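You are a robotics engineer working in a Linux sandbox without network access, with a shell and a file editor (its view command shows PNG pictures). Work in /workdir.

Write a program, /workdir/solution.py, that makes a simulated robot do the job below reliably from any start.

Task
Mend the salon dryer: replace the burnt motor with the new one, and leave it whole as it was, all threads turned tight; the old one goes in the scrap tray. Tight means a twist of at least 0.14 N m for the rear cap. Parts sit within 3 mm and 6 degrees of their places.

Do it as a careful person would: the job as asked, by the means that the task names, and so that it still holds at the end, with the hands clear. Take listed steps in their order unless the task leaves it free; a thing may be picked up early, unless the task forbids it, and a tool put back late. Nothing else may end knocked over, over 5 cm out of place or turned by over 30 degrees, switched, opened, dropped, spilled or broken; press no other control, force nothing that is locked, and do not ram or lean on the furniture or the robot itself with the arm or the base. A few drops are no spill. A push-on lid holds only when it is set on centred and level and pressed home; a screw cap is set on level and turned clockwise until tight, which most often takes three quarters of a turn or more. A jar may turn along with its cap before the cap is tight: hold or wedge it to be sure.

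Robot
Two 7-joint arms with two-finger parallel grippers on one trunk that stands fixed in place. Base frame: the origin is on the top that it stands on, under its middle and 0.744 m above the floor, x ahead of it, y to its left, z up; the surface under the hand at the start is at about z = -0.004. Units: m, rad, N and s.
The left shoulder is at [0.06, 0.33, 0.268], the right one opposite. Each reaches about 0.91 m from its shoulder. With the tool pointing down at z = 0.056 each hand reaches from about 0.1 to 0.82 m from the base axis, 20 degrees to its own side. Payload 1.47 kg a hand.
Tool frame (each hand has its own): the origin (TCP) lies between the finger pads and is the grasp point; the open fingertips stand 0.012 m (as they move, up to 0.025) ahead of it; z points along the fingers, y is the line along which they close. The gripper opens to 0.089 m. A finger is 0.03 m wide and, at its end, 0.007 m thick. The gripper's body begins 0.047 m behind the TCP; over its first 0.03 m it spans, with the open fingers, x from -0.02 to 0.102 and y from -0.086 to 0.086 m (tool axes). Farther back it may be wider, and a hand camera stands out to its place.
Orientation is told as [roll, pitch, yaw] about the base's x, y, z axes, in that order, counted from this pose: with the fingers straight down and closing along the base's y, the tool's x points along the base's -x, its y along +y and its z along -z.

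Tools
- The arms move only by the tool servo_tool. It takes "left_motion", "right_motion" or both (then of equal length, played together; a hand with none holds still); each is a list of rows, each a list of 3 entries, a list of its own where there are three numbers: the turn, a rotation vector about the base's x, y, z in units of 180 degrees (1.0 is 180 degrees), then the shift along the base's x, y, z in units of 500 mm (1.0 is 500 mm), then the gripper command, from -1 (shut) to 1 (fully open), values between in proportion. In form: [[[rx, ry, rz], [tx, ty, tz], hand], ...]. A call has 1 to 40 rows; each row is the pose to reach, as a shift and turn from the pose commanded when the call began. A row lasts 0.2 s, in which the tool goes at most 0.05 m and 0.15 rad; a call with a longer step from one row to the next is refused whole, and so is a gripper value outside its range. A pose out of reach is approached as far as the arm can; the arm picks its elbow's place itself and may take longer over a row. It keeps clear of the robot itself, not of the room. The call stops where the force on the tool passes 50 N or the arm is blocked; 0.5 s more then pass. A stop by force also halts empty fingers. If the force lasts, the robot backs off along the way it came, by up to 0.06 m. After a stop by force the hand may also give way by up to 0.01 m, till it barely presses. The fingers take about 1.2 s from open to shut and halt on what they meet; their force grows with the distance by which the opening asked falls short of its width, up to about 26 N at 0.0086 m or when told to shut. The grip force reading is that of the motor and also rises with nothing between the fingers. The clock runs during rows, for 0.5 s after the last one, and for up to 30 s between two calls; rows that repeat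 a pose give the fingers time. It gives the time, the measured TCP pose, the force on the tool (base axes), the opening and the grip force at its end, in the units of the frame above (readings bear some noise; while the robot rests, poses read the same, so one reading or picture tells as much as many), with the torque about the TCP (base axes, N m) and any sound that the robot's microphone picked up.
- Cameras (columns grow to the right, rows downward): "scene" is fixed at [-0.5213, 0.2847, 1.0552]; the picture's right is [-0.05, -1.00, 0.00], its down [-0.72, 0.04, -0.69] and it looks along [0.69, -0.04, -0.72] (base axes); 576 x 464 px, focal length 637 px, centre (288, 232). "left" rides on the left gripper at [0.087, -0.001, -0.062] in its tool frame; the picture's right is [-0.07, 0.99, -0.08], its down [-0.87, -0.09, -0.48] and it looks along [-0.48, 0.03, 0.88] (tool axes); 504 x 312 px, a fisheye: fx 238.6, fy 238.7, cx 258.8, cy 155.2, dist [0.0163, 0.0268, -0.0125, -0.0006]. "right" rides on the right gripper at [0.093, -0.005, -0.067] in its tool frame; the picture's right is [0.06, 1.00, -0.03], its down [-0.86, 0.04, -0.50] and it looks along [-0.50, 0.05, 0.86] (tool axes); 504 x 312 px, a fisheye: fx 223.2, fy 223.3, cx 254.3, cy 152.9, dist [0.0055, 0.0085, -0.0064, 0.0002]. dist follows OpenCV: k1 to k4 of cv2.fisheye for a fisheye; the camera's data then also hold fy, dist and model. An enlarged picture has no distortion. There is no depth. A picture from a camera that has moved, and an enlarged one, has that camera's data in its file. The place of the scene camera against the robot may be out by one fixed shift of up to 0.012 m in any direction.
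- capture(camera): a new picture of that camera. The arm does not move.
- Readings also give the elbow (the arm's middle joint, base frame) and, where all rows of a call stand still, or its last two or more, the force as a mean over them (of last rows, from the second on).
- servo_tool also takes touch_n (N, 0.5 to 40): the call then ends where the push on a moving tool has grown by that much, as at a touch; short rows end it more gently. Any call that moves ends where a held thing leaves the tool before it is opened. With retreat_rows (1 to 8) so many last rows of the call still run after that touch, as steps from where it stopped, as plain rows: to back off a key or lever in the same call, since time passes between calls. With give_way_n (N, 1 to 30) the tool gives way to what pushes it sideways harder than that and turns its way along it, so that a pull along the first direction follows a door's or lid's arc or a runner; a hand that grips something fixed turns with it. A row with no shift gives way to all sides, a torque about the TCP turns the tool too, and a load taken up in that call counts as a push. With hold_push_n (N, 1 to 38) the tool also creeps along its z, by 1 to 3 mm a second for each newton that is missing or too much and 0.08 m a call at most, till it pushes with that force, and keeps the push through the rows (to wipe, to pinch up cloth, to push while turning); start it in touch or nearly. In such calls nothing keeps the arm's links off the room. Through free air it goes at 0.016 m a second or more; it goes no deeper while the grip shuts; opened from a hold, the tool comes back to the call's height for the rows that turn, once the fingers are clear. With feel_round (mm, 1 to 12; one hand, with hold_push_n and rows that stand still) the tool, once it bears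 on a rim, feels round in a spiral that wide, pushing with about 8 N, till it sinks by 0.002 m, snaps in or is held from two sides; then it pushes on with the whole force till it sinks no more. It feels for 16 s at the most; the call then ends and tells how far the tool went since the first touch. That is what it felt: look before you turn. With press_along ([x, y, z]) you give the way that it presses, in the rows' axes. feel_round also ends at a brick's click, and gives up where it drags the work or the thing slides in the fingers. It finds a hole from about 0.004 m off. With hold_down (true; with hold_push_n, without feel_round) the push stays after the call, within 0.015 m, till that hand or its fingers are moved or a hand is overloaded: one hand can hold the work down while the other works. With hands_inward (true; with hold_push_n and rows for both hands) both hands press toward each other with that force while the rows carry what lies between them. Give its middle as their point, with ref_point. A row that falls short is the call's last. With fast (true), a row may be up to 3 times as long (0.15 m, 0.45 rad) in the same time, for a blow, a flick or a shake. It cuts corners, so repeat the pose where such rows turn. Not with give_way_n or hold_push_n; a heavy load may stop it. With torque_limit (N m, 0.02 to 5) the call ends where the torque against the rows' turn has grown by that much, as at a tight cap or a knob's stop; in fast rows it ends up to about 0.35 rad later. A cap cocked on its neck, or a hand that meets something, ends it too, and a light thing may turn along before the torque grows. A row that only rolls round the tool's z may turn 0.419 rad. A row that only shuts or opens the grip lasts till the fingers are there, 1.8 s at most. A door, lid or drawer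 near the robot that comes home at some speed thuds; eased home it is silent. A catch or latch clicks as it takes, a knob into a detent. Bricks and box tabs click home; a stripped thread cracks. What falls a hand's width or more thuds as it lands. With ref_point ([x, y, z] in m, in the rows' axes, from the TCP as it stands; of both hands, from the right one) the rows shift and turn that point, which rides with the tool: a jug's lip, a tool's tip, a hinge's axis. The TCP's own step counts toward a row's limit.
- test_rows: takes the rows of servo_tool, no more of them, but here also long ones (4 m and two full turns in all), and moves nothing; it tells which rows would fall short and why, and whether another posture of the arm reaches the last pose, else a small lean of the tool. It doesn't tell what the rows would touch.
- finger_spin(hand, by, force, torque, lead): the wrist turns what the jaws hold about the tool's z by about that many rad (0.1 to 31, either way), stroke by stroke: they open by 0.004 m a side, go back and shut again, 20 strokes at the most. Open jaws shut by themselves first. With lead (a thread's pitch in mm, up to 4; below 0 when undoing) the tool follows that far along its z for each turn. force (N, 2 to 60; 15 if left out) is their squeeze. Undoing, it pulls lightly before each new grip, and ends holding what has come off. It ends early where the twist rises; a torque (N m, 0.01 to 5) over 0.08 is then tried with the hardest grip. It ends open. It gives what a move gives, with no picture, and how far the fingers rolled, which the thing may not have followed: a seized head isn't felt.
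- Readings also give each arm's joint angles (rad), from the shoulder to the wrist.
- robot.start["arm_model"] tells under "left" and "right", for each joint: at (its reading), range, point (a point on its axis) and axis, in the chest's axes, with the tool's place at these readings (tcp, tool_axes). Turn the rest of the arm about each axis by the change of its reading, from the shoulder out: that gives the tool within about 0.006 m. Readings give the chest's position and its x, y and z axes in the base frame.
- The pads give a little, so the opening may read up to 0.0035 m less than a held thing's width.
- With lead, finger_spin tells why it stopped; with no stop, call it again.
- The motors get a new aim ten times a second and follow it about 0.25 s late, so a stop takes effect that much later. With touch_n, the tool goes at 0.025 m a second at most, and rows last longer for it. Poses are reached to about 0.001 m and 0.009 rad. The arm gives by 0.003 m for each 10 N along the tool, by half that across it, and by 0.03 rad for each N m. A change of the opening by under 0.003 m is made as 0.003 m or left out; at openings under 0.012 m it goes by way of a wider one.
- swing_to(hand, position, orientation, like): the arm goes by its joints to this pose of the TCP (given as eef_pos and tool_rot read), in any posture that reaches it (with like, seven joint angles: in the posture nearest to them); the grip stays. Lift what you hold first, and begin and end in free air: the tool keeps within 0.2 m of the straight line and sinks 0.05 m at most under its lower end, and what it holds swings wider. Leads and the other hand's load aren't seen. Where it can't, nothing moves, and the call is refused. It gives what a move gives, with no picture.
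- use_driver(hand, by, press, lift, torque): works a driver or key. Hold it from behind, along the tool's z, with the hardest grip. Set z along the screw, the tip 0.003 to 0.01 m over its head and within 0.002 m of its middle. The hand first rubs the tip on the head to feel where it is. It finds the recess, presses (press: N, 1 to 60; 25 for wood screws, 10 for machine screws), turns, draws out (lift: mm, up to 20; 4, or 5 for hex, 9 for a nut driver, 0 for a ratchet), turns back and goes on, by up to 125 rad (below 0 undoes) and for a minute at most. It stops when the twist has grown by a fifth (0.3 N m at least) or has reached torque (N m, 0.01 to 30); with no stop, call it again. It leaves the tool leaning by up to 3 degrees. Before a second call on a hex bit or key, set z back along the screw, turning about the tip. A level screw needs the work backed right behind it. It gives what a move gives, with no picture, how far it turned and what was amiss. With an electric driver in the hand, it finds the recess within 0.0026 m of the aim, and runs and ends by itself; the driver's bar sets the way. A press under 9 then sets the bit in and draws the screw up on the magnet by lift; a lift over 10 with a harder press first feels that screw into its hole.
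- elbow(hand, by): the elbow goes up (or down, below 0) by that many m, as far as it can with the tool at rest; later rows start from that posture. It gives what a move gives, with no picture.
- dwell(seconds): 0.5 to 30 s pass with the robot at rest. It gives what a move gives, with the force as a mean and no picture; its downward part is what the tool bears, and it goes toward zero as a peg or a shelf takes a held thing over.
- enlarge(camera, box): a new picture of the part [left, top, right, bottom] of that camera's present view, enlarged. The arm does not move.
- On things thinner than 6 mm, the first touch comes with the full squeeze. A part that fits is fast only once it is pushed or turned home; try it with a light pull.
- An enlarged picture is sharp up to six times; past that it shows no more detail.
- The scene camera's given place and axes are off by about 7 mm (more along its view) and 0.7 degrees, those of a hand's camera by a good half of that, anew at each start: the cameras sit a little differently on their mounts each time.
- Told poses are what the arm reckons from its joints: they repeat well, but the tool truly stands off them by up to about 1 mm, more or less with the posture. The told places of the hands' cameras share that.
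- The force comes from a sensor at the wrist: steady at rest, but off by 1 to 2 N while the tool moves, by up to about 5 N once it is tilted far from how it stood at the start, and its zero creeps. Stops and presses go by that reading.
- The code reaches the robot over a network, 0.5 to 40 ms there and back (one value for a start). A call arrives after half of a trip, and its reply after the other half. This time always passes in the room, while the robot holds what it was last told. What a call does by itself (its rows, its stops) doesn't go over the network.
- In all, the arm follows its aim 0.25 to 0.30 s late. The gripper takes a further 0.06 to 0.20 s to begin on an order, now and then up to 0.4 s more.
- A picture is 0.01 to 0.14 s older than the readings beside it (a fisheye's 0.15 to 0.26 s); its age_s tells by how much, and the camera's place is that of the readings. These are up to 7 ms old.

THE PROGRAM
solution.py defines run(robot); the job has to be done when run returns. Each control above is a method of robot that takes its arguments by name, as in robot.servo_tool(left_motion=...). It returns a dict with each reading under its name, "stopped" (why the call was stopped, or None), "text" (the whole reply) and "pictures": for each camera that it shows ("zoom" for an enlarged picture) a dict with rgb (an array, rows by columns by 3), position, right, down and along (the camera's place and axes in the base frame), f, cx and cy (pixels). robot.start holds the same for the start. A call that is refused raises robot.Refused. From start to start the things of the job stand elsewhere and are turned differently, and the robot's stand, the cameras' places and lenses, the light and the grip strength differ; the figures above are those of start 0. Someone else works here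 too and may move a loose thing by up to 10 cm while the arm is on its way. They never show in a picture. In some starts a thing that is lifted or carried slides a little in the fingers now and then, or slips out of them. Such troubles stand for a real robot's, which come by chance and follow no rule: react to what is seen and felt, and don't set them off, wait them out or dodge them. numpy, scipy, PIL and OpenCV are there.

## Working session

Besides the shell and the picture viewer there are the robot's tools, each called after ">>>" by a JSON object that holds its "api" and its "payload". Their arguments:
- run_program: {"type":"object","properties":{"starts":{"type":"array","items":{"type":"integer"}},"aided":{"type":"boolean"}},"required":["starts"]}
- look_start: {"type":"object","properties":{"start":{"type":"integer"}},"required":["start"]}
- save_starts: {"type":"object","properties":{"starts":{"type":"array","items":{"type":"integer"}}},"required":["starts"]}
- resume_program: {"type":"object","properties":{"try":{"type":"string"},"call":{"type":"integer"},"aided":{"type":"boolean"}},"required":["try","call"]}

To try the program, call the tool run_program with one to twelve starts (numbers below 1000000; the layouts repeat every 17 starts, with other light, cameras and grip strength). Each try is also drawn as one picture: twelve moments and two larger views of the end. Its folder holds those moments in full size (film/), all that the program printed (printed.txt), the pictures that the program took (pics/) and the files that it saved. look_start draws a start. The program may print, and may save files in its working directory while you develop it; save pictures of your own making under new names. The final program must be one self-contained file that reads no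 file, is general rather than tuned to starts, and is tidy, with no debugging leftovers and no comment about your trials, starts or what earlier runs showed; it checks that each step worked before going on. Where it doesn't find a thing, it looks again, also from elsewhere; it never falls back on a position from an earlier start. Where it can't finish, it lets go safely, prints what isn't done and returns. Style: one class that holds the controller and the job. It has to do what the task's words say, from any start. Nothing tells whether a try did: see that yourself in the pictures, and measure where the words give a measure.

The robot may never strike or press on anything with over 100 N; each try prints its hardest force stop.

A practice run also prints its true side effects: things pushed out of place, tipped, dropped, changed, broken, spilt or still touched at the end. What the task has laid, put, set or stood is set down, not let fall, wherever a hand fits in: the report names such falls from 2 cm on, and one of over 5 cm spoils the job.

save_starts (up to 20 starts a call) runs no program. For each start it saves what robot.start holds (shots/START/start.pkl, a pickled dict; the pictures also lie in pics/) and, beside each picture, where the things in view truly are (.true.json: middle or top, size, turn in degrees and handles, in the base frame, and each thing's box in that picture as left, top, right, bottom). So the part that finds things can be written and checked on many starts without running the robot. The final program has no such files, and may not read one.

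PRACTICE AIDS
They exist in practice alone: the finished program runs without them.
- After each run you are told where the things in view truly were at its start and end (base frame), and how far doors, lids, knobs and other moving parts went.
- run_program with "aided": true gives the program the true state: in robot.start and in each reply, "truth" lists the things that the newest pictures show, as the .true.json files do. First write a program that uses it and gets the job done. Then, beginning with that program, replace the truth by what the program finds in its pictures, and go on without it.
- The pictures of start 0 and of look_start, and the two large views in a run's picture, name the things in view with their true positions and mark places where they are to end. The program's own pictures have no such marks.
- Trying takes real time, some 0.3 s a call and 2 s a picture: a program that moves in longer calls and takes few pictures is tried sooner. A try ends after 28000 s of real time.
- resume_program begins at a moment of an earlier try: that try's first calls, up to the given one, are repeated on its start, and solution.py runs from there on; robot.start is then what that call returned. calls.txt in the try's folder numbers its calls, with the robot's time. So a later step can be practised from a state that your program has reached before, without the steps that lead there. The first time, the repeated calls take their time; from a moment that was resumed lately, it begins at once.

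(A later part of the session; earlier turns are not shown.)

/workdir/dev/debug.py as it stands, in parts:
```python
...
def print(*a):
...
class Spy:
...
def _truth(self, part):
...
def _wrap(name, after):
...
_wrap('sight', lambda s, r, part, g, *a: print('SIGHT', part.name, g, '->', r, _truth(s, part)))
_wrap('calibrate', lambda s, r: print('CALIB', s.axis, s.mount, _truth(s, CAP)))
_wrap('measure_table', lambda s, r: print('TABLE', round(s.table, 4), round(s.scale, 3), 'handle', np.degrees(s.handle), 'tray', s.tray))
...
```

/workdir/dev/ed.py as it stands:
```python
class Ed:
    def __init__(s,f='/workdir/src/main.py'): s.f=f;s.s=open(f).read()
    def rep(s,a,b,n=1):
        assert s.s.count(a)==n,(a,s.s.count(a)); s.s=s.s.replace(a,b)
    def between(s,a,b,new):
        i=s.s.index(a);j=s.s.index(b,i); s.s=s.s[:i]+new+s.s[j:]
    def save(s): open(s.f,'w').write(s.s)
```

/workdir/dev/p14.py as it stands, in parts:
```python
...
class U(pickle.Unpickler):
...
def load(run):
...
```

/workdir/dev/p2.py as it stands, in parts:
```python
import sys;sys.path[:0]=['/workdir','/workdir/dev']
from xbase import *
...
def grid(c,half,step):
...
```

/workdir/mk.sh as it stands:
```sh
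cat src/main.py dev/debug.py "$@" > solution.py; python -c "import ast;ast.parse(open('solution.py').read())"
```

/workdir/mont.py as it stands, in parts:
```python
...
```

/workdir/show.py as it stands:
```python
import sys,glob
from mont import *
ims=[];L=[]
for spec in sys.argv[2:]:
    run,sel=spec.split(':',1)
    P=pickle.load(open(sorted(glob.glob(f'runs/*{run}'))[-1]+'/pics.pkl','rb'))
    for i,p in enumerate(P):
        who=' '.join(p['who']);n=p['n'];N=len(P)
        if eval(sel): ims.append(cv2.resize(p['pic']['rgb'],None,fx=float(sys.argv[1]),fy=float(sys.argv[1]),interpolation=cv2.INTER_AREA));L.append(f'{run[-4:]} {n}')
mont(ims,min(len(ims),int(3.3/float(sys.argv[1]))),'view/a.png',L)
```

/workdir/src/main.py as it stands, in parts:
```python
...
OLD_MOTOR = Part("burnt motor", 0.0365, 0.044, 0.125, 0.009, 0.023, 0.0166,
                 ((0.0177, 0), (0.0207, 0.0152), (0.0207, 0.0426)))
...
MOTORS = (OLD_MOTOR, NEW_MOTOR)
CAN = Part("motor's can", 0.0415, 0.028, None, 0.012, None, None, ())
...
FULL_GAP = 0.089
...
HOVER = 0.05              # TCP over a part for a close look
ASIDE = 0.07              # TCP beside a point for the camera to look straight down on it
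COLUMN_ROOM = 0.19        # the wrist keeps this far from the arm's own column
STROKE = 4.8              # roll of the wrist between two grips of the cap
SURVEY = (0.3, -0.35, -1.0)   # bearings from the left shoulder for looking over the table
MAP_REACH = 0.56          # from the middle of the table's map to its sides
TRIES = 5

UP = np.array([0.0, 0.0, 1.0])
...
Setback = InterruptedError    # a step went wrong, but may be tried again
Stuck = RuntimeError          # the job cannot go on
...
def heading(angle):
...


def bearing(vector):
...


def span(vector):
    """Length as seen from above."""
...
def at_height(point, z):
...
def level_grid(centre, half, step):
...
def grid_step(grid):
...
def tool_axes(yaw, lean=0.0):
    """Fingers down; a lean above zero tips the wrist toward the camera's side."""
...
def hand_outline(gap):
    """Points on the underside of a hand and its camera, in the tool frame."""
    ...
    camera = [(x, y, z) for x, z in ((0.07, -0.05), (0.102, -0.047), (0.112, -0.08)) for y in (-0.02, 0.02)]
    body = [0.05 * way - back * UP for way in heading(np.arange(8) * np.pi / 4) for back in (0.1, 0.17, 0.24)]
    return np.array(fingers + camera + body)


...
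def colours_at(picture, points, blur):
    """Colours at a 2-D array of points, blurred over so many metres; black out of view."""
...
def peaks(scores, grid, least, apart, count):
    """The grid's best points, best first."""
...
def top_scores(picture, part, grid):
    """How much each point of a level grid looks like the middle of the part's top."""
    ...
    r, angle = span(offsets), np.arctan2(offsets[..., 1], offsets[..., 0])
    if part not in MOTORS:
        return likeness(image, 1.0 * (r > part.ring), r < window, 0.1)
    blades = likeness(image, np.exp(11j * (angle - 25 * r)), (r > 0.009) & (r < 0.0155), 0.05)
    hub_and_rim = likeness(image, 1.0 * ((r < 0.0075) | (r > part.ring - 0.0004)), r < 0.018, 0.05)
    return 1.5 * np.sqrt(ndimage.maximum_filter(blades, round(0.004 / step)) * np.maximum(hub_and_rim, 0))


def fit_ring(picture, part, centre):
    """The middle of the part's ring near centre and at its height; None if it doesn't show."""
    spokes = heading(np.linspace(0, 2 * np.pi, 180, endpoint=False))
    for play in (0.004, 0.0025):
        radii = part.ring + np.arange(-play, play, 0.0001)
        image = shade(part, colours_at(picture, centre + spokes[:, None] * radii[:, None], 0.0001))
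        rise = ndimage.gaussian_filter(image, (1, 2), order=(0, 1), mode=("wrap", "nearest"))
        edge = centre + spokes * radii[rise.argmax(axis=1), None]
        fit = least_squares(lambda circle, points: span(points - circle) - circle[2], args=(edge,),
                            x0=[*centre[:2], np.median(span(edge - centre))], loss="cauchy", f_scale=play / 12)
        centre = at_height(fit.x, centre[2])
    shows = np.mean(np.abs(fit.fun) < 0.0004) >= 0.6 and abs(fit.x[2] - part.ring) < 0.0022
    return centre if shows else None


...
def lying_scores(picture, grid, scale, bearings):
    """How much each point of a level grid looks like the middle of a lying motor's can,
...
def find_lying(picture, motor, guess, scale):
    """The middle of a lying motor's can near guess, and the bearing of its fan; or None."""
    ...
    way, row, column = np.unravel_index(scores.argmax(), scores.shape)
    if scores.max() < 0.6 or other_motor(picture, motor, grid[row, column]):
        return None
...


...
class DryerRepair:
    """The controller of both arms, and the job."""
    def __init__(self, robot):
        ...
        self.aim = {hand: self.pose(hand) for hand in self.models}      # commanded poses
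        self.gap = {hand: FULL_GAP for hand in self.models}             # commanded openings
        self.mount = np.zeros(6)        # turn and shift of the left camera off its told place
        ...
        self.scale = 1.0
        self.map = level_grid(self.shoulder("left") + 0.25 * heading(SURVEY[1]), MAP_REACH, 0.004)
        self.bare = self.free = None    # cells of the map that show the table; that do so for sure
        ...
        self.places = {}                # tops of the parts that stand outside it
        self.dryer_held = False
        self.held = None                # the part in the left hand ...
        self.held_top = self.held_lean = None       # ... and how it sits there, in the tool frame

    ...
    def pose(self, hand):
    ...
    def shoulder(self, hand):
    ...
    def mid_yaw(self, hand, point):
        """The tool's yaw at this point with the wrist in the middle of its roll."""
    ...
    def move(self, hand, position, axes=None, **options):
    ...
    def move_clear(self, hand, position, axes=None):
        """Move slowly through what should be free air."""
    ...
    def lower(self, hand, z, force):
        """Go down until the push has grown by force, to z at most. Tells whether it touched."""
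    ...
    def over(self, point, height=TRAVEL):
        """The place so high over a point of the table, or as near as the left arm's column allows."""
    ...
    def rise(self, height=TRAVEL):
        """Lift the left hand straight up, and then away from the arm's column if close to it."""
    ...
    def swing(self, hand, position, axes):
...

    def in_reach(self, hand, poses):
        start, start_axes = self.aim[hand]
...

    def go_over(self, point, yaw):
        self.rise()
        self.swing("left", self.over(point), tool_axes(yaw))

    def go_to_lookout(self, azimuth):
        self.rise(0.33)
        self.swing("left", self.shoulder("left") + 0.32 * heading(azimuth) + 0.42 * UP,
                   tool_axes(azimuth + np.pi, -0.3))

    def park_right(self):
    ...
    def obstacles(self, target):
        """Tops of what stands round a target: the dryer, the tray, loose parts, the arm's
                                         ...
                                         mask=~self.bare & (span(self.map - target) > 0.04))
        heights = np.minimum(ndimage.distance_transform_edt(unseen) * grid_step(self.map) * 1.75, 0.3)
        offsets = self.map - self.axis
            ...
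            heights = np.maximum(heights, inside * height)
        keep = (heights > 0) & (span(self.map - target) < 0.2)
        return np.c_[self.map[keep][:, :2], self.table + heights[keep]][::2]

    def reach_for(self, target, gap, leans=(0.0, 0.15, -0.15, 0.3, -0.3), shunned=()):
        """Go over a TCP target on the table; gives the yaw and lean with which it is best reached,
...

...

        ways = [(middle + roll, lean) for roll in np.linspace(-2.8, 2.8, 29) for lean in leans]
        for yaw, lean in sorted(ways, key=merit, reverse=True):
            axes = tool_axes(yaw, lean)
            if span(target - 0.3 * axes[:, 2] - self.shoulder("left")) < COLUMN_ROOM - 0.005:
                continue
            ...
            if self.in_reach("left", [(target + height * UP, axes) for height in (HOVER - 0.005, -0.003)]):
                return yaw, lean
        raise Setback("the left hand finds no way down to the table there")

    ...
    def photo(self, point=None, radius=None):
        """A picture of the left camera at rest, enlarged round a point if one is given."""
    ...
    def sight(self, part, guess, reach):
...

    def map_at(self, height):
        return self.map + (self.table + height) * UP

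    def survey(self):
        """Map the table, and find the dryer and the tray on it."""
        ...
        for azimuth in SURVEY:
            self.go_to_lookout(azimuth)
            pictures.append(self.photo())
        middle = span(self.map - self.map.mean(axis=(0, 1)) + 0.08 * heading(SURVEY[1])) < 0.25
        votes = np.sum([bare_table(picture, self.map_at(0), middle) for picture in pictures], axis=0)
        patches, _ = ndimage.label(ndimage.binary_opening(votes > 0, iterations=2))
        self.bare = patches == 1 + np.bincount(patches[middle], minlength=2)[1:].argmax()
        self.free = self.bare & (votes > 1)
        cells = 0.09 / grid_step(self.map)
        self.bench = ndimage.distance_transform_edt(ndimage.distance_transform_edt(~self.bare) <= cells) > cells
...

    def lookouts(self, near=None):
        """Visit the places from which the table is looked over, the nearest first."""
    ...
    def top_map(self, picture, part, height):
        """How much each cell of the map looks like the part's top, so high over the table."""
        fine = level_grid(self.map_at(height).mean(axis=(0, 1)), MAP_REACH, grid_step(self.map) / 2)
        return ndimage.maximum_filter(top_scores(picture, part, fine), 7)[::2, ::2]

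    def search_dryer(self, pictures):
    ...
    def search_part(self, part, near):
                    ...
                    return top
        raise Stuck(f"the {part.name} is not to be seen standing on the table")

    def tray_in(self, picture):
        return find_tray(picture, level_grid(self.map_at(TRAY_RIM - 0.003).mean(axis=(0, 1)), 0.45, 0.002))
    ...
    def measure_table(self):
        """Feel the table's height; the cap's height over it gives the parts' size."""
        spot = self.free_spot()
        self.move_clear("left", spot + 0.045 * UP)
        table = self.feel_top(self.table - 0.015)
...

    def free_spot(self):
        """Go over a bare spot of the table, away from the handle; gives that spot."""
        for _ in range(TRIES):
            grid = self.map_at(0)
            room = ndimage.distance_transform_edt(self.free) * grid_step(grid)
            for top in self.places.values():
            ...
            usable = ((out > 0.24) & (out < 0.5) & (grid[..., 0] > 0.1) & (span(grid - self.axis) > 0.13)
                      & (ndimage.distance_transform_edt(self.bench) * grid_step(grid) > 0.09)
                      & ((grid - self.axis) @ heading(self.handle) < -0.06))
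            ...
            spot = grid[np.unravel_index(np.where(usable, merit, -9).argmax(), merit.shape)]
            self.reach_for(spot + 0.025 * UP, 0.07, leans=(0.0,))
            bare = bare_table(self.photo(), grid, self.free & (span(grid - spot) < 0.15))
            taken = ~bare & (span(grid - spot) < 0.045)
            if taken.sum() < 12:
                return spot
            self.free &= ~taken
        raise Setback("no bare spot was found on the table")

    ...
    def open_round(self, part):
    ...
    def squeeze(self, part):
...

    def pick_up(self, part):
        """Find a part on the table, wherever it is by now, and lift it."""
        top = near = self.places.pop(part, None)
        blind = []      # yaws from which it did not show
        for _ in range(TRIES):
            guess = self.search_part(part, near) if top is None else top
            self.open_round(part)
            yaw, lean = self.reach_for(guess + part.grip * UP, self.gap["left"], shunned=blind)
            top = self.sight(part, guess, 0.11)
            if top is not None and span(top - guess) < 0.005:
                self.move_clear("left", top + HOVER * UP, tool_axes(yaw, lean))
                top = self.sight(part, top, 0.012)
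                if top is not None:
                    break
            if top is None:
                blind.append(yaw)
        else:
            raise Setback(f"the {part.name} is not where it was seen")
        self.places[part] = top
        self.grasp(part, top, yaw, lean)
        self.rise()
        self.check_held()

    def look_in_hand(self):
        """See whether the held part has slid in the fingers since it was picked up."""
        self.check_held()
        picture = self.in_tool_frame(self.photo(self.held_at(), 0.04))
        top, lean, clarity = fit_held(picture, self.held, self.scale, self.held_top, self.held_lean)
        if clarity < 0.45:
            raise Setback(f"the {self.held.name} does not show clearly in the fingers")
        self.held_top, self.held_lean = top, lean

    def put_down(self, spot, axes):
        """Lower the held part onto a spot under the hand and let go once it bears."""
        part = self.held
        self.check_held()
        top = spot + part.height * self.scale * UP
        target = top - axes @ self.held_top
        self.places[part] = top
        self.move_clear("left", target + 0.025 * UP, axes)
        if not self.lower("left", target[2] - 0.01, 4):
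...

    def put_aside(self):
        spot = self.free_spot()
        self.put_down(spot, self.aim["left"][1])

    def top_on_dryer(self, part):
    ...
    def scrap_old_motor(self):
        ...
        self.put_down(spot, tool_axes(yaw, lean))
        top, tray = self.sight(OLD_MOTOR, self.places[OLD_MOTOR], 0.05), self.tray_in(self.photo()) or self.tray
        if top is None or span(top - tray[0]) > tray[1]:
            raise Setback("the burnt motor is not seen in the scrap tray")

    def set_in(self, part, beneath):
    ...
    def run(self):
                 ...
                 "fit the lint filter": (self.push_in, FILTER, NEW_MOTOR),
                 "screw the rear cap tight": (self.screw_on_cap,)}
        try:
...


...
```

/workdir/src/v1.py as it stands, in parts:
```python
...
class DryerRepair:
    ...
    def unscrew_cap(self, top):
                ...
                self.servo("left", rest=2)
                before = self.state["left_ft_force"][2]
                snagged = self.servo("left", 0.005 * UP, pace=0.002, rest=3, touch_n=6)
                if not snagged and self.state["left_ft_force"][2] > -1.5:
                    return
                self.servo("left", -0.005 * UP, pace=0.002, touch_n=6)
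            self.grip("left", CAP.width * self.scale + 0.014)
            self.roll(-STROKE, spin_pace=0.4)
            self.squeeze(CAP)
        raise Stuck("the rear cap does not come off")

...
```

```bash
cd /workdir && cat > /tmp/e6.py <<'EOF'
import sys; sys.path.insert(0,'/workdir/dev')
from ed import Ed
e=Ed()
e.rep('scores.max() < 0.6 or other','scores.max() < 0.54 or other')
e.rep('for back in (0.1, 0.17, 0.24)]','for back in (0.1, 0.18, 0.27)]')
e.rep('(span(self.map - target) < 0.2)\n','(span(self.map - target) < 0.28)\n')
e.between('    def reach_for(','        for yaw, lean in sorted','''    def reach_for(self, target, gap, leans=(0.0, 0.15, -0.15, 0.3, -0.3), cost=lambda yaw, lean: 0.0):
        """Go over a TCP target on the table; gives the yaw and lean with which it is best reached.
        A way's cost counts against the room that it leaves round the hand."""
        tops, outline = self.obstacles(target), hand_outline(gap)
        middle = self.mid_yaw("left", target)

        def merit(way):
            offsets = (target + outline @ tool_axes(*way).T)[:, None] - tops
            room = np.where(offsets[..., 2] > 0, np.linalg.norm(offsets, axis=-1), span(offsets))
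            return min(room.min(initial=1.0), 0.03) - 0.03 * abs(way[1]) - 0.001 * abs(way[0] - middle) - cost(*way)

        ways = [(yaw, lean) for yaw in middle + np.linspace(-2.8, 2.8, 29) for lean in leans
                if cost(yaw, lean) < np.inf]
''')
e.rep('''        raise Stuck(f"the {part.name} is not to be seen standing on the table")

''','''        if part not in MOTORS:
            raise Stuck(f"the {part.name} is not to be seen standing on the table")
        return self.stand_up(part, *self.search_lying(part, near))

    def search_lying(self, motor, near):
        """Look down on everything that may be a fallen motor; gives its can's middle and its fan's bearing."""
        height, out = CAN.width * self.scale / 2, span(self.map - self.shoulder("left"))
        untried = self.bench & (out > 0.1) & (out < 0.65) & (self.map[..., 0] > -0.1)
        for picture in self.lookouts(near):
            scores = lying_scores(picture, self.map_at(height, 0.002), self.scale, np.arange(24) * np.pi / 12)
            scores = ndimage.maximum_filter(scores.max(axis=0), 3)[::2, ::2]
            for guess in peaks(scores * untried, self.map_at(height), 0.44, 0.05, 3):
                untried &= span(self.map - guess) > 0.015
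                yaw = self.mid_yaw("left", guess) + 2.8
                if self.try_swing(self.over(guess + ASIDE * heading(yaw), 0.36), tool_axes(yaw)):
                    found = find_lying(self.photo(guess, 0.08), motor, guess, self.scale)
                    if found:
                        return found
        raise Stuck(f"the {motor.name} is not to be seen on the table")

''')
e.between('    def map_at(','    def survey','''    def map_at(self, height, step=MAP_STEP):
        """The grid that covers the table, so high over it."""
        middle = self.shoulder("left") + 0.25 * heading(SURVEY[1])
        return level_grid(at_height(middle, self.table + height), 0.56, step)

''')
e.rep('''MAP_REACH = 0.56          # from the middle of the table's map to its sides
''','''MAP_STEP = 0.004
''')
e.rep('''level_grid(self.shoulder("left") + 0.25 * heading(SURVEY[1]), MAP_REACH, 0.004)''','self.map_at(0)')
e.rep('''        fine = level_grid(self.map_at(height).mean(axis=(0, 1)), MAP_REACH, grid_step(self.map) / 2)
        return ndimage.maximum_filter(top_scores(picture, part, fine), 7)[::2, ::2]
''','''        return ndimage.maximum_filter(top_scores(picture, part, self.map_at(height, MAP_STEP / 2)), 7)[::2, ::2]
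''')
e.rep('self.map_at(height, 0.002)','self.map_at(height, MAP_STEP / 2)')
e.s=e.s.replace('grid_step(self.map)','MAP_STEP')
e.rep('distance_transform_edt(self.free) * grid_step(grid)','distance_transform_edt(self.free) * MAP_STEP')
e.rep('distance_transform_edt(self.bench) * grid_step(grid)','distance_transform_edt(self.bench) * MAP_STEP')
e.rep('''    def in_reach(self''','''    def try_swing(self, position, axes):
        """Swing the left arm to a pose if it can get there; tells whether it did."""
        try:
            self.swing("left", position, axes)
        except Unreachable:
            return False
        return True

    def in_reach(self''')
e.save()
EOF
python /tmp/e6.py; grep -n "Setback =\|Stuck =\|except " src/main.py
```

```text
51:Setback = InterruptedError    # a step went wrong, but may be tried again
52:Stuck = RuntimeError          # the job cannot go on
368:        except self.robot.Refused as refusal:
463:        except Unreachable:
528:            except Setback:
599:                except Setback:
1047:                except Setback:
1061:            except Setback as setback:
1082:        except Stuck as reason:
```

```bash
cd /workdir && cat > /tmp/e7.py <<'EOF'
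import sys; sys.path.insert(0,'/workdir/dev')
from ed import Ed
e=Ed()
e.rep('''        try:
            self.swing("left", position, axes)
        except Unreachable:
            return False
        return True
''','''        before = self.state
        try:
            self.swing("left", position, axes)
        except Setback:
            if self.state is not before:
                raise
        return self.state is not before
''')
e.rep('''        self.swing("left", self.shoulder("left") + 0.32 * heading(azimuth) + 0.42 * UP,
                   tool_axes(azimuth + np.pi, -0.3))
''','''        return self.try_swing(self.shoulder("left") + 0.32 * heading(azimuth) + 0.42 * UP,
                              tool_axes(azimuth + np.pi, -0.3))
''')
e.between('        for yaw, lean in sorted(ways','        raise Setback("the left hand finds no way','''        self.rise()
        for yaw, lean in sorted(ways, key=merit, reverse=True):
            axes = tool_axes(yaw, lean)
            if (span(target - 0.3 * axes[:, 2] - self.shoulder("left")) > COLUMN_ROOM - 0.005
                    and self.try_swing(self.over(target), tool_axes(yaw))
                    and self.in_reach("left", [(target + height * UP, axes) for height in (HOVER - 0.005, -0.003)])):
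                return yaw, lean
''')
e.rep('''                try:
                    self.go_to_lookout(azimuth)
                except Setback:
                    if self.state["stopped"]:
                        raise
                    continue
                yield self.photo()
''','''                if self.go_to_lookout(azimuth):
                    yield self.photo()
''')
e.rep('''            offsets = (target + outline @ tool_axes(*way).T)[:, None] - tops
            room = np.where(offsets[..., 2] > 0, np.linalg.norm(offsets, axis=-1), span(offsets))
            return min(room.min(initial=1.0), 0.03) - 0.03 * abs(way[1]) - 0.001 * abs(way[0] - middle) - cost(*way)
''','''            offsets = (target + outline @ tool_axes(*way).T)[:, None] - tops
            room = np.where(offsets[..., 2] > 0, np.linalg.norm(offsets, axis=-1), span(offsets)).min(initial=0.03)
            return (room + 0.25 * min(wrist_room(*way), 0.025)
                    - 0.03 * abs(way[1]) - 0.001 * abs(way[0] - middle) - cost(*way))
''')
e.rep('''        def merit(way):
''','''        def wrist_room(yaw, lean):
            return span(target - 0.3 * tool_axes(yaw, lean)[:, 2] - self.shoulder("left")) - COLUMN_ROOM

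        def merit(way):
''')
e.rep('''                if cost(yaw, lean) < np.inf]''','''                if wrist_room(yaw, lean) > -0.005 and cost(yaw, lean) < np.inf]''')
e.between('            axes = tool_axes(yaw, lean)\n            if (span(target','                return yaw, lean','''            descent = [(target + height * UP, tool_axes(yaw, lean)) for height in (HOVER - 0.005, -0.003)]
            if self.try_swing(self.over(target), tool_axes(yaw)) and self.in_reach("left", descent):
''')
e.between('    def pick_up(','    def look_in_hand','''    def pick_up(self, part):
        """Find a part on the table, wherever it is by now, and lift it."""
        top = near = self.places.pop(part, None)

        def tried_in_vain(yaw, lean):
            return sum(0.008 * (abs(yaw - way[0]) < 0.7) + 0.003 * (lean == way[1]) for way in self.vain_ways)

        for _ in range(TRIES):
            guess = self.search_part(part, near) if top is None else top
            self.open_round(part)
            way = self.reach_for(guess + part.grip * UP, self.gap["left"], cost=tried_in_vain)
            top = self.sight(part, guess, 0.11)
            if top is not None and span(top - guess) > 0.005:
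                continue
            self.vain_ways.append(way)
            if top is not None:
                self.move_clear("left", top + HOVER * UP, tool_axes(*way))
                top = self.sight(part, top, 0.012)
            if top is not None:
                self.places[part] = top
                self.grasp(part, top, *way)
                self.vain_ways.clear()
                self.rise()
                return self.check_held()
        raise Setback(f"the {part.name} is not where it was seen")

    def stand_up(self, motor, can, fan):
        """Grip a lying motor by its can, and set it down tipped so far toward its foot
        that it settles on it; gives its top."""
        def fan_side(yaw):
            return np.sign(tool_axes(yaw)[:, 0] @ heading(fan))

        def unfit(yaw, lean):       # the camera lets the hand tip only a little toward its side
            return np.inf if abs(np.sin(yaw - fan)) > 0.1 or lean - fan_side(yaw) * TIP_UP > 0.61 else 0.0

        self.open_round(CAN)
        yaw, lean = self.reach_for(can + CAN.grip * UP, self.gap["left"], (0.3, 0.15, 0.0, -0.15, -0.3, -0.45), unfit)
        axes = tool_axes(yaw, lean)
        target = can - CAN.grip * axes[:, 2]
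        self.move_clear("left", target + HOVER * UP, axes)
        self.lower("left", target[2], 3)
        self.squeeze(CAN)
        top = can + (motor.height - CAN.height / 2) * self.scale * heading(fan)
        self.held, self.held_top = motor, axes.T @ (top - self.pose("left")[0])
        self.put_aside(lean - fan_side(yaw) * TIP_UP)
        return self.places.pop(motor)

''')
e.rep('''    def put_aside(self):
        spot = self.free_spot()
        self.put_down(spot, self.aim["left"][1])
''','''    def put_aside(self, lean=0.0):
        self.put_down(*self.free_spot(lean))
''')
e.rep('''    def free_spot(self):
        """Go over a bare spot of the table, away from the handle; gives that spot."""''','''    def free_spot(self, lean=0.0):
        """Go over a bare spot of the table, away from the handle; gives it and the tool's axes there."""''')
e.rep('''            self.reach_for(spot + 0.025 * UP, 0.07, leans=(0.0,))
''','''            way = self.reach_for(spot + 0.025 * UP, 0.07, (lean,))
''')
e.rep('''                return spot
''','''                return spot, tool_axes(*way)
''')
e.rep('''        spot = self.free_spot()
        self.move_clear''','''        spot, _ = self.free_spot()
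        self.move_clear''')
e.rep('''        self.dryer_held = False
        self.held = None ''','''        self.vain_ways = []             # yaws and leans tried since a part was last picked up
        self.dryer_held = False
        self.held = None ''')
e.rep('''SURVEY = (''','''TIP_UP = 0.9              # turned so far, a lying motor settles on its heavy foot
SURVEY = (''')
e.save()
d=Ed('/workdir/dev/debug.py')
d.rep("_wrap('calibrate'","_wrap('search_lying', lambda s, r, p, *a: print('LYING', r, _truth(s, p)))\n_wrap('stand_up', lambda s, r, p, *a: print('STOOD', r, _truth(s, p)))\n_wrap('calibrate'")
d.save()
EOF
python /tmp/e7.py; cat > dev/x_topple2.py <<'EOF'

def topple(self, roll):
    part = self.held
    spot, _ = self.free_spot()
    for r in (roll, -roll, 1.6, -1.6, 2.2, -2.2):
        yaw = self.mid_yaw("left", spot) + r
        ax = tool_axes(yaw, -1.42)
        if span(spot - 0.15 * ax[:, 2] - self.axis) < 0.22: continue
        self.go_over(spot, yaw)
        if self.in_reach("left", [(spot + 0.12 * UP, ax), (spot + 0.045 * UP, ax)]): break
    self.move("left", spot + 0.12 * UP, ax)
    self.lower("left", spot[2] + 0.04, 3)
    self.open_round(part); self.on_dryer.discard(part); self.places[part] = spot + 0.04 * UP
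    self.rise()
    raise Setback('toppled on purpose')
DONE = set()
def _after(s, r, p):
    if p in MOTORS and p not in DONE:
        DONE.add(p); s.park_right(); topple(s, np.random.default_rng(int(s.axis[0] * 1e6) + len(DONE)).uniform(-2.8, 2.8))
_wrap('take_off', lambda s, r, p: r and _after(s, r, p))
_wrap('pick_up', _after)
EOF
sh mk.sh
```

```text
(no output)
```

>>> {"api": "run_program", "payload": {"starts": [102,108], "aided": true}}

```text
start 102: the program ran to its end; ended at 504 s after 287 calls; force stops 0; side effects: none; picture: runs/034_start102/film.png
truly, at the start (base frame, m): new motor middle [0.321, 0.059, 0.018], turned -73.0 degrees; lint filter middle [0.247, 0.111, 0.117], turned -133.0 degrees; rear cap middle [0.247, 0.111, 0.116], turned -46.0 degrees; scrap top [0.234, 0.308, 0.0], turned -78.0 degrees; leaflet middle [0.498, 0.008, 0.139], turned -133.0 degrees; salon dryer middle [0.192, 0.053, 0.054], turned -133.0 degrees; scrap tray middle [0.234, 0.308, 0.009], turned -78.0 degrees
truly, at the end (base frame, m): new motor middle [0.247, 0.11, 0.1], turned -25.0 degrees; lint filter middle [0.247, 0.11, 0.118], turned -134.0 degrees; rear cap middle [0.247, 0.111, 0.116], turned -137.0 degrees; burnt motor middle [0.248, 0.307, 0.022], turned 172.0 degrees; scrap top [0.234, 0.308, 0.0], turned -78.0 degrees; salon dryer middle [0.192, 0.053, 0.054], turned -134.0 degrees; leaflet middle [0.498, 0.008, 0.139], turned -133.0 degrees; scrap tray middle [0.234, 0.308, 0.009], turned -78.0 degrees
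The dryer is mended.

start 108: the program ran to its end; ended at 519 s after 320 calls; force stops 0; side effects: none; picture: runs/034_start108/film.png
truly, at the start (base frame, m): new motor middle [0.036, 0.107, 0.012], turned 162.0 degrees; lint filter middle [0.323, 0.16, 0.107], turned -129.0 degrees; rear cap middle [0.323, 0.16, 0.106], turned -129.0 degrees; scrap top [0.267, 0.302, -0.005], turned -119.0 degrees; leaflet middle [0.454, -0.052, 0.128], turned -109.0 degrees; salon dryer middle [0.275, 0.101, 0.046], turned -129.0 degrees; scrap tray middle [0.267, 0.302, 0.004], turned -119.0 degrees
truly, at the end (base frame, m): new motor middle [0.324, 0.159, 0.09], turned -64.0 degrees; lint filter middle [0.324, 0.159, 0.107], turned -130.0 degrees; rear cap middle [0.324, 0.16, 0.106], turned 97.0 degrees; burnt motor middle [0.268, 0.296, 0.016], turned 167.0 degrees; scrap top [0.267, 0.302, -0.005], turned -119.0 degrees; salon dryer middle [0.275, 0.101, 0.046], turned -130.0 degrees; leaflet middle [0.454, -0.052, 0.128], turned -109.0 degrees; scrap tray middle [0.267, 0.302, 0.004], turned -119.0 degrees
The dryer is mended.
```

```bash
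cd /workdir && grep -E "CALIB|TABLE" runs/031_start102/log.txt && cat > dev/mkresume.py <<'EOF'
# mkresume.py RUN  -> /tmp/x_resume.py : restores the job's knowledge, parts listed in argv[2:] are still on the dryer
import sys,re
L=open(f'/workdir/runs/{sys.argv[1]}/log.txt').read()
m=re.search(r'CALIB \[(.*?)\] \[(.*?)\]',L);t=re.search(r'TABLE (\S+) (\S+)',L)
f=lambda s:[float(x) for x in s.split()]
open('/tmp/x_resume.py','w').write(f'''

DryerRepair.search_dryer = lambda s, p: np.array({f(m[1])})
def _cal(s): s.mount = np.array({f(m[2])}); s.table = {t[1]}; s.scale = {t[2]}; s.on_dryer = set([{",".join(sys.argv[2:])}])
DryerRepair.calibrate = _cal
DryerRepair.measure_table = lambda s: None
''')
EOF
python dev/mkresume.py 031_start102 && sh mk.sh /tmp/x_resume.py
```

```text
CALIB [0.2463 0.1114 0.1347] [-0.0045 -0.0002  0.001  -0.0022 -0.0022  0.0013] TRUE [0.247, 0.111, 0.116] top 0.135 tilt 0 yaw -46.0
TABLE -0.0038 1.013 handle -132.0 tray (array([0.2389, 0.3082, 0.02  ]), np.float64(0.06016643582596535))
```

>>> {"api": "resume_program", "payload": {"try": "031_start102", "call": 137, "aided": true}}

```text
start 102: the program crashed; ended at 258 s after 0 calls; force stops 0; side effects: hd burnt was dropped, not set down; picture: runs/035_start102/film.png
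truly, at the start (base frame, m): new motor middle [0.321, 0.059, 0.018], turned -73.0 degrees; lint filter middle [0.247, 0.111, 0.117], turned -133.0 degrees; rear cap middle [0.247, 0.111, 0.116], turned -46.0 degrees; scrap top [0.234, 0.308, 0.0], turned -78.0 degrees; leaflet middle [0.498, 0.008, 0.139], turned -133.0 degrees; salon dryer middle [0.192, 0.053, 0.054], turned -133.0 degrees; scrap tray middle [0.234, 0.308, 0.009], turned -78.0 degrees
truly, at the end (base frame, m): new motor middle [0.321, 0.059, 0.018], turned -73.0 degrees; lint filter middle [0.388, 0.292, 0.006], turned -173.0 degrees; rear cap middle [0.347, 0.2, 0.014], turned -42.0 degrees; burnt motor middle [0.199, 0.324, 0.021], turned 91.0 degrees; scrap top [0.23, 0.321, 0.0], turned -75.0 degrees; salon dryer middle [0.192, 0.053, 0.054], turned -133.0 degrees; scrap tray middle [0.23, 0.321, 0.009], turned -75.0 degrees; leaflet middle [0.498, 0.008, 0.139], turned -133.0 degrees
Traceback (most recent call last):
  File "solution.py", line 1160, in run
    job = DryerRepair(Spy(robot))
  File "solution.py", line 351, in __init__
    self.lens = self.in_tool_frame(robot.start["pictures"]["left"])
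                                   ~~~~~~~~~~~~~~~~~~~~~~~^^^^^^^^
KeyError: 'left'
```

```bash
cd /workdir && python - <<'EOF'
import sys; sys.path.insert(0,'dev')
from ed import Ed
d=Ed('dev/debug.py')
d.rep("    job = DryerRepair(Spy(robot))","    if 'left' not in robot.start['pictures']: robot.start['pictures'].update(robot.capture(camera='left')['pictures'])\n    job = DryerRepair(Spy(robot))")
d.save()
d=Ed('src/main.py')
d.rep('''self.gap = {hand: FULL_GAP for hand in self.models}             # commanded openings''','''self.gap = {hand: self.state[f"{hand}_finger_gap"] for hand in self.models}     # and openings''')
d.save()
EOF
sh mk.sh /tmp/x_resume.py
```

```text
(no output)
```

>>> {"api": "resume_program", "payload": {"try": "031_start102", "call": 137, "aided": true}}

```text
start 102: the program ran to its end; ended at 460 s after 224 calls; force stops 0; side effects: hd burnt was dropped, not set down; picture: runs/036_start102/film.png
truly, at the start (base frame, m): new motor middle [0.321, 0.059, 0.018], turned -73.0 degrees; lint filter middle [0.247, 0.111, 0.117], turned -133.0 degrees; rear cap middle [0.247, 0.111, 0.116], turned -46.0 degrees; scrap top [0.234, 0.308, 0.0], turned -78.0 degrees; leaflet middle [0.498, 0.008, 0.139], turned -133.0 degrees; salon dryer middle [0.192, 0.053, 0.054], turned -133.0 degrees; scrap tray middle [0.234, 0.308, 0.009], turned -78.0 degrees
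truly, at the end (base frame, m): new motor middle [0.321, 0.059, 0.018], turned -73.0 degrees; lint filter middle [0.388, 0.292, 0.006], turned -173.0 degrees; rear cap middle [0.347, 0.2, 0.014], turned -42.0 degrees; burnt motor middle [0.199, 0.324, 0.021], turned 91.0 degrees; scrap top [0.23, 0.321, 0.0], turned -75.0 degrees; salon dryer middle [0.192, 0.053, 0.054], turned -133.0 degrees; scrap tray middle [0.23, 0.321, 0.009], turned -75.0 degrees; leaflet middle [0.498, 0.008, 0.139], turned -133.0 degrees
Stopped: the burnt motor is not to be seen on the table. Not done: put the burnt motor in the scrap tray; fit the new motor; fit the lint filter; screw the rear cap tight.
```

```bash
cd /workdir && python - <<'EOF'
import sys;sys.path.insert(0,'dev')
from p14 import *
P=U(open('runs/036_start102/pics.pkl','rb')).load()
for p in P:
    if p['who'][-1]=='search_lying':
        g=p['args'][0];grid, bearings = level_grid(g, 0.08, 0.001), np.radians(np.arange(0, 360, 3))
        S=lying_scores(p['pic'],grid,p['scale'],bearings)*(span(grid-g)<0.04);w,r,k=np.unravel_index(S.argmax(),S.shape)
        print(p['n'],g.round(3),round(S.max(),2),round(S[(w+60)%120].max(),2),w*3,grid[r,k].round(3),colours_at(p['pic'], level_grid(grid[r,k], 0.004, 0.001), 0.001).mean(axis=(0, 1)).round())
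EOF
python show.py 0.55 "036_start102:p['who'][-1]=='search_lying'"
```

```text
170 [0.179 0.324 0.017] 0.53 0.39 0 [0.19  0.323 0.017] [89. 59. 34.]
176 [0.255 0.112 0.017] 0.28 0.26 318 [0.256 0.097 0.017] [38. 38. 39.]
180 [0.167 0.28  0.017] 0.35 0.26 357 [0.128 0.285 0.017] [75. 77. 83.]
186 [0.387 0.288 0.017] 0.25 0.25 297 [0.385 0.299 0.017] [136. 140. 145.]
194 [0.151 0.084 0.017] 0.39 0.34 315 [0.188 0.089 0.017] [69. 71. 78.]
197 [0.007 0.432 0.017] 0.45 0.41 318 [-0.001  0.464  0.017] [151. 144. 136.]
200 [0.211 0.288 0.017] 0.42 0.31 3 [0.189 0.321 0.017] [91. 60. 34.]
209 [-0.001 -0.028  0.017] 0.29 0.28 90 [ 0.005 -0.066  0.017] [ 97. 110. 128.]
212 [0.191 0.252 0.017] 0.28 0.25 15 [0.164 0.28  0.017] [106. 118. 136.]
218 [0.195 0.332 0.017] 0.51 0.38 0 [0.19  0.323 0.017] [90. 60. 34.]
221 [0.159 0.264 0.017] 0.36 0.28 357 [0.127 0.283 0.017] [80. 82. 88.]
```

View /workdir/view/a.png

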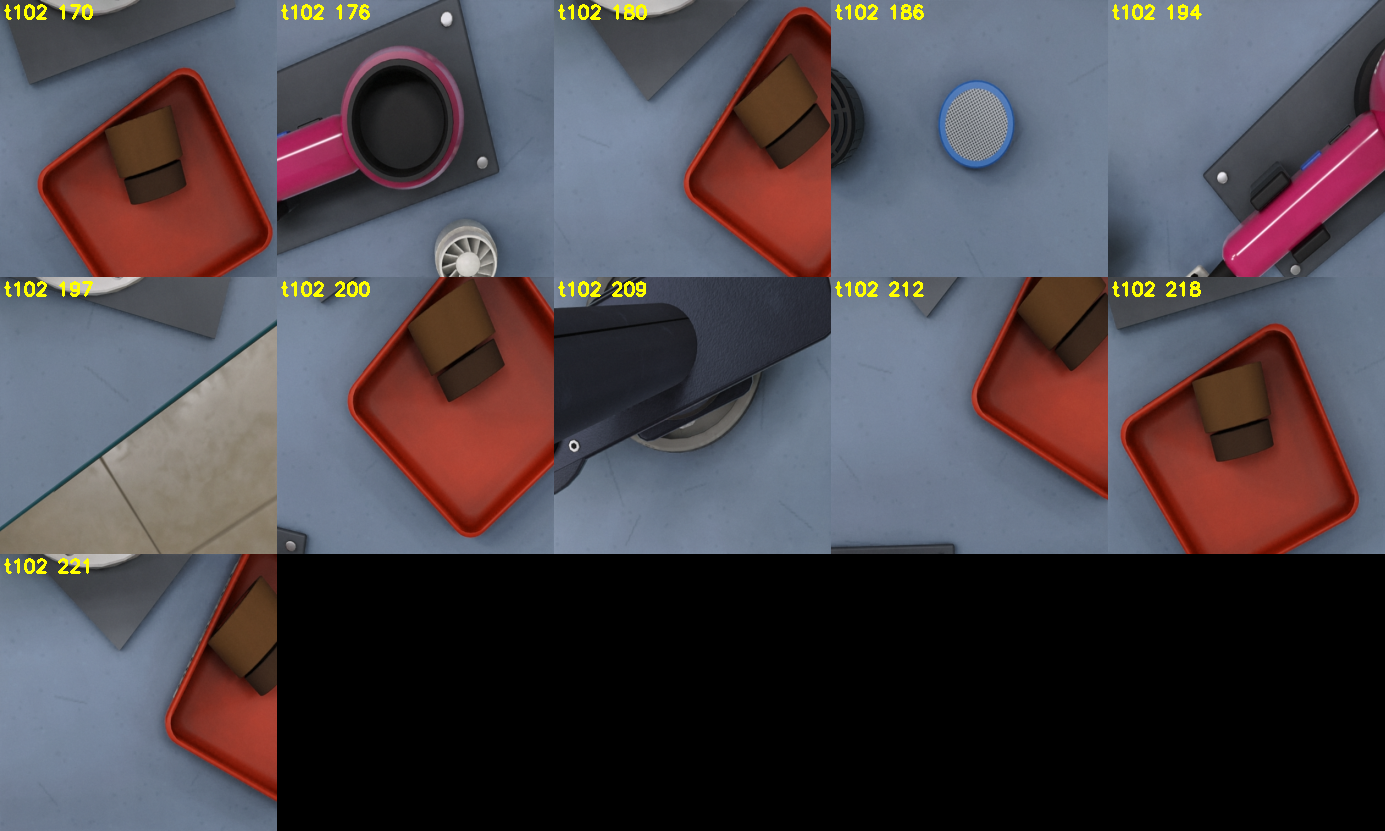

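```bash
cd /workdir && python - <<'EOF'
import sys; sys.path.insert(0,'dev')
from ed import Ed
d=Ed('src/main.py')
d.rep('''    if scores.max() < 0.54 or other_motor''','''    turned_round = scores[way - len(bearings) // 2].max()
    if scores.max() < max(0.47, turned_round + 0.06) or other_motor''')
d.save()
EOF
sh mk.sh /tmp/x_resume.py
```

```text
(no output)
```

>>> {"api": "resume_program", "payload": {"try": "031_start102", "call": 137, "aided": true}}

```text
start 102: the program ran to its end; ended at 730 s after 404 calls; force stops 0; side effects: none; picture: runs/037_start102/film.png
truly, at the start (base frame, m): new motor middle [0.321, 0.059, 0.018], turned -73.0 degrees; lint filter middle [0.247, 0.111, 0.117], turned -133.0 degrees; rear cap middle [0.247, 0.111, 0.116], turned -46.0 degrees; scrap top [0.234, 0.308, 0.0], turned -78.0 degrees; leaflet middle [0.498, 0.008, 0.139], turned -133.0 degrees; salon dryer middle [0.192, 0.053, 0.054], turned -133.0 degrees; scrap tray middle [0.234, 0.308, 0.009], turned -78.0 degrees
truly, at the end (base frame, m): lint filter middle [0.247, 0.11, 0.118], turned -119.0 degrees; rear cap middle [0.247, 0.111, 0.116], turned -140.0 degrees; burnt motor middle [0.244, 0.325, 0.022], turned 47.0 degrees; scrap top [0.228, 0.325, 0.0], turned -76.0 degrees; salon dryer middle [0.192, 0.053, 0.054], turned -134.0 degrees; leaflet middle [0.498, 0.008, 0.139], turned -133.0 degrees; scrap tray middle [0.228, 0.325, 0.009], turned -76.0 degrees
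Setback: stopped (left hand): the held thing left the tool; the commanded pose is now the measured one
The dryer is mended.
```

```bash
cd /workdir && grep -A45 "^LYING" runs/037_start102/log.txt | grep -v "None TRUE" | cut -c1-200
```

```text
LYING (array([0.1899, 0.3232, 0.0172]), np.float64(0.0)) TRUE [0.199, 0.324, 0.021] top 0.05 tilt 90 yaw 91.0
  172 377.4 l grip<open_round<stand_up p[247.  296.7 356. ] r[-0.004, 0.0, -0.393] F[0.0, 0.3, -0.3] Tz0.0 g0.0581
   open motor's can 
  173 381.4 l swing<try_swing<reach_for p[249.9 320.1 216.1] r[-0.003, -0.004, 3.091] F[-0.5, 0.2, 0.4] Tz-0.02 g0.0581
REACH [0.1899 0.3232 0.0292] [0.  0.3]
  175 388.0 l move_clear<stand_up<search_part p[193.8 323.1  78.6] r[0.002, -0.3, 3.089] F[-0.9, 0.6, -0.1] Tz0.02 g0.0581
  176 392.8 l lower<stand_up<search_part p[194.  323.1  39.9] r[0.002, -0.3, 3.089] F[-0.8, 0.6, 0.9] Tz0.03 g0.0581 TOUCH
  177 394.8 l grip<squeeze<stand_up p[194.3 322.6  41.7] r[0.0, -0.302, 3.093] F[-0.8, 1.2, 6.3] Tz0.04 g0.0435
  178 395.6 l rise<reach_for<free_spot p[193.  322.9  74.5] r[-0.003, -0.304, 3.093] F[-0.8, 0.7, -0.8] Tz0.02 g0.0435
  179 397.0 l rise<reach_for<free_spot p[249.4 319.9 216.2] r[-0.003, -0.304, 3.093] F[-0.8, 0.7, -0.9] Tz0.03 g0.0435
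  180 398.7 l swing<try_swing<reach_for p[486.9 280.  216. ] r[-0.003, -0.002, 3.025] F[0.0, 0.2, -1.1] Tz-0.01 g0.0435
REACH [0.4869 0.2802 0.0212] [ 0.  -0.6]
  184 406.8 l move_clear<put_down<put_aside p[451.3 282.3  60.2] r[0.0, 0.595, 3.023] F[1.6, -0.9, -1.3] Tz0.02 g0.0435
  185 410.5 l lower<put_down<put_aside p[451.8 282.3  34.8] r[-0.002, 0.6, 3.023] F[1.6, -0.7, -1.4] Tz0.0 g0.0416 TOUCH
  186 411.7 l grip<open_round<put_down p[451.8 282.4  35.2] r[-0.002, 0.6, 3.021] F[1.4, -0.8, -0.3] Tz0.03 g0.0529
   open burnt motor TRUE [0.44, 0.281, 0.018] top 0.041 tilt 0 yaw 51.0
  187 413.5 l rise<put_down<put_aside p[451.4 282.2 217.1] r[0.0, 0.6, 3.023] F[1.7, -0.5, -0.4] Tz-0.02 g0.0529
STOOD [0.4869 0.2802 0.0408] TRUE [0.44, 0.281, 0.018] top 0.041 tilt 0 yaw 51.0
   open burnt motor TRUE [0.44, 0.281, 0.018] top 0.041 tilt 0 yaw 51.0
  188 415.6 l swing<try_swing<reach_for p[487.3 279.7 216.5] r[-0.002, 0.0, 3.028] F[-0.2, 0.3, -0.2] Tz0.0 g0.0529
REACH [0.4869 0.2802 0.0498] [0. 0.]
SIGHT burnt motor [0.4869 0.2802 0.0408] -> [0.4406 0.2817 0.0408] TRUE [0.44, 0.281, 0.018] top 0.041 tilt 0 yaw 51.0
   open burnt motor TRUE [0.44, 0.281, 0.018] top 0.041 tilt 0 yaw 51.0
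  192 418.1 l swing<try_swing<reach_for p[440.3 281.4 216.2] r[-0.002, 0.002, 3.016] F[0.1, -0.3, -0.1] Tz-0.02 g0.0529
REACH [0.4406 0.2817 0.0498] [0. 0.]
SIGHT burnt motor [0.4406 0.2817 0.0408] -> [0.4405 0.2817 0.0408] TRUE [0.44, 0.281, 0.018] top 0.041 tilt 0 yaw 51.0
  196 424.9 l move_clear<pick_up<scrap_old_motor p[440.  281.6  90.7] r[-0.002, 0.0, 3.018] F[0.0, 0.2, 0.0] Tz-0.02 g0.0529
  199 427.4 l grip<lookouts<search_part p[440.1 281.6  91. ] r[-0.002, 0.0, 3.018] F[-0.1, 0.0, -0.1] Tz-0.01 g0.0888
  200 429.2 l rise<go_to_lookout<lookouts p[440.  281.3 326.3] r[-0.002, 0.002, 3.018] F[0.0, 0.3, -0.2] Tz-0.01 g0.0888
  201 430.4 l swing<try_swing<go_to_lookout p[360.4 220.6 420. ] r[0.002, 0.299, 2.789] F[1.2, -0.3, -0.2] Tz-0.04 g0.0888
SIGHT burnt motor [0.5309 0.2882 0.0408] -> [0.5335 0.2873 0.0408] TRUE [0.533, 0.286, 0.018] top 0.041 tilt 0 yaw 48.0
  206 434.2 l grip<open_round<pick_up p[360.5 220.4 420. ] r[0.0, 0.302, 2.789] F[1.1, 0.1, -0.3] Tz-0.04 g0.0529
   open burnt motor TRUE [0.533, 0.286, 0.018] top 0.041 tilt 0 yaw 48.0
  207 436.4 l swing<try_swing<reach_for p[533.3 287.3 215.9] r[0.0, 0.0, -2.431] F[0.1, 0.3, 0.2] Tz-0.02 g0.0529
REACH [0.5335 0.2873 0.0498] [0.8 0. ]
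SIGHT burnt motor [0.5335 0.2873 0.0408] -> [0.5324 0.2871 0.0408] TRUE [0.533, 0.286, 0.018] top 0.041 tilt 0 yaw 48.0
  211 443.2 l move_clear<pick_up<scrap_old_motor p[532.1 287.2  90.8] r[0.0, 0.0, -2.433] F[-0.4, 0.4, 0.2] Tz-0.01 g0.0529
SIGHT burnt motor [0.5324 0.2871 0.0408] -> [0.5322 0.2859 0.0408] TRUE [0.533, 0.286, 0.018] top 0.041 tilt 0 yaw 48.0
   open burnt motor TRUE [0.533, 0.286, 0.018] top 0.041 tilt 0 yaw 48.0
  214 446.5 l move_clear<grasp<pick_up p[532.2 285.9  49.8] r[0.0, 0.0, -2.433] F[-0.1, 0.1, -0.1] Tz-0.01 g0.0529
  215 448.5 l grip<squeeze<grasp p[532.3 285.9  49.9] r[0.0, 0.0, -2.433] F[-0.2, 0.2, 0.4] Tz-0.01 g0.0367
  216 450.1 l rise<pick_up<scrap_old_motor p[531.3 286.1 216.2] r[-0.002, 0.0, -2.433] F[-0.2, 0.2, -0.8] Tz0.0 g0.0367
PICKED burnt motor [-0.0001 -0.      0.0091] 0.0 [0.5312 0.286  0.2071] TRUE [0.532, 0.287, 0.185] top 0.207 tilt 0 yaw 48.0
  217 451.5 l swing<try_swing<reach_for p[445.1 297.6 254.9] r[0.009, 0.014, -2.655] F[0.7, -0.1, 0.9] Tz-0.02 g0.0043 heard: thud stopped (left hand): the held thing left the tool; the commanded pose
Setback: stopped (left hand): the held thing left the tool; the commanded pose is now the measured one
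```

```bash
cd /workdir && python - <<'EOF'
import sys; sys.path.insert(0,'dev')
from ed import Ed
e=Ed('src/main.py')
e.between('        top = can + (motor.height','        return self.places.pop(motor)','''        lean -= fan_side(yaw) * TIP_UP
        upright = tool_axes(yaw, lean).T @ UP * (motor.height - CAN.height / 2) * self.scale
        self.held, self.held_top = motor, axes.T @ (can - self.pose("left")[0]) + upright
        self.put_aside(lean)
''')
e.rep('''        top, tray = self.sight(OLD_MOTOR, self.places[OLD_MOTOR], 0.05), self.tray_in(self.photo()) or self.tray
        if top is None or span(top - tray[0]) > tray[1]:
            raise Setback("the burnt motor is not seen in the scrap tray")
''','''        if not self.old_motor_scrapped():
            raise Setback("the burnt motor is not seen in the scrap tray")

    def old_motor_scrapped(self):
        place = self.places[OLD_MOTOR]
        for roll in (0.0, 1.5, -1.5):
            self.go_over(place, self.mid_yaw("left", place) + roll)
            top, (middle, half_width) = self.sight(OLD_MOTOR, place, 0.05), self.tray_in(self.photo()) or self.tray
            if top is not None:
                return span(top - middle) < half_width
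        return False

    def recheck_scrap(self):
        if OLD_MOTOR not in self.places or not self.old_motor_scrapped():
            self.scrap_old_motor()
''')
e.rep('''(self.screw_on_cap,)}''','''(self.screw_on_cap,),
                 "see that the burnt motor is still in the tray": (self.recheck_scrap,)}''')
e.save()
EOF
sh mk.sh dev/x_topple2.py
```

```text
(no output)
```

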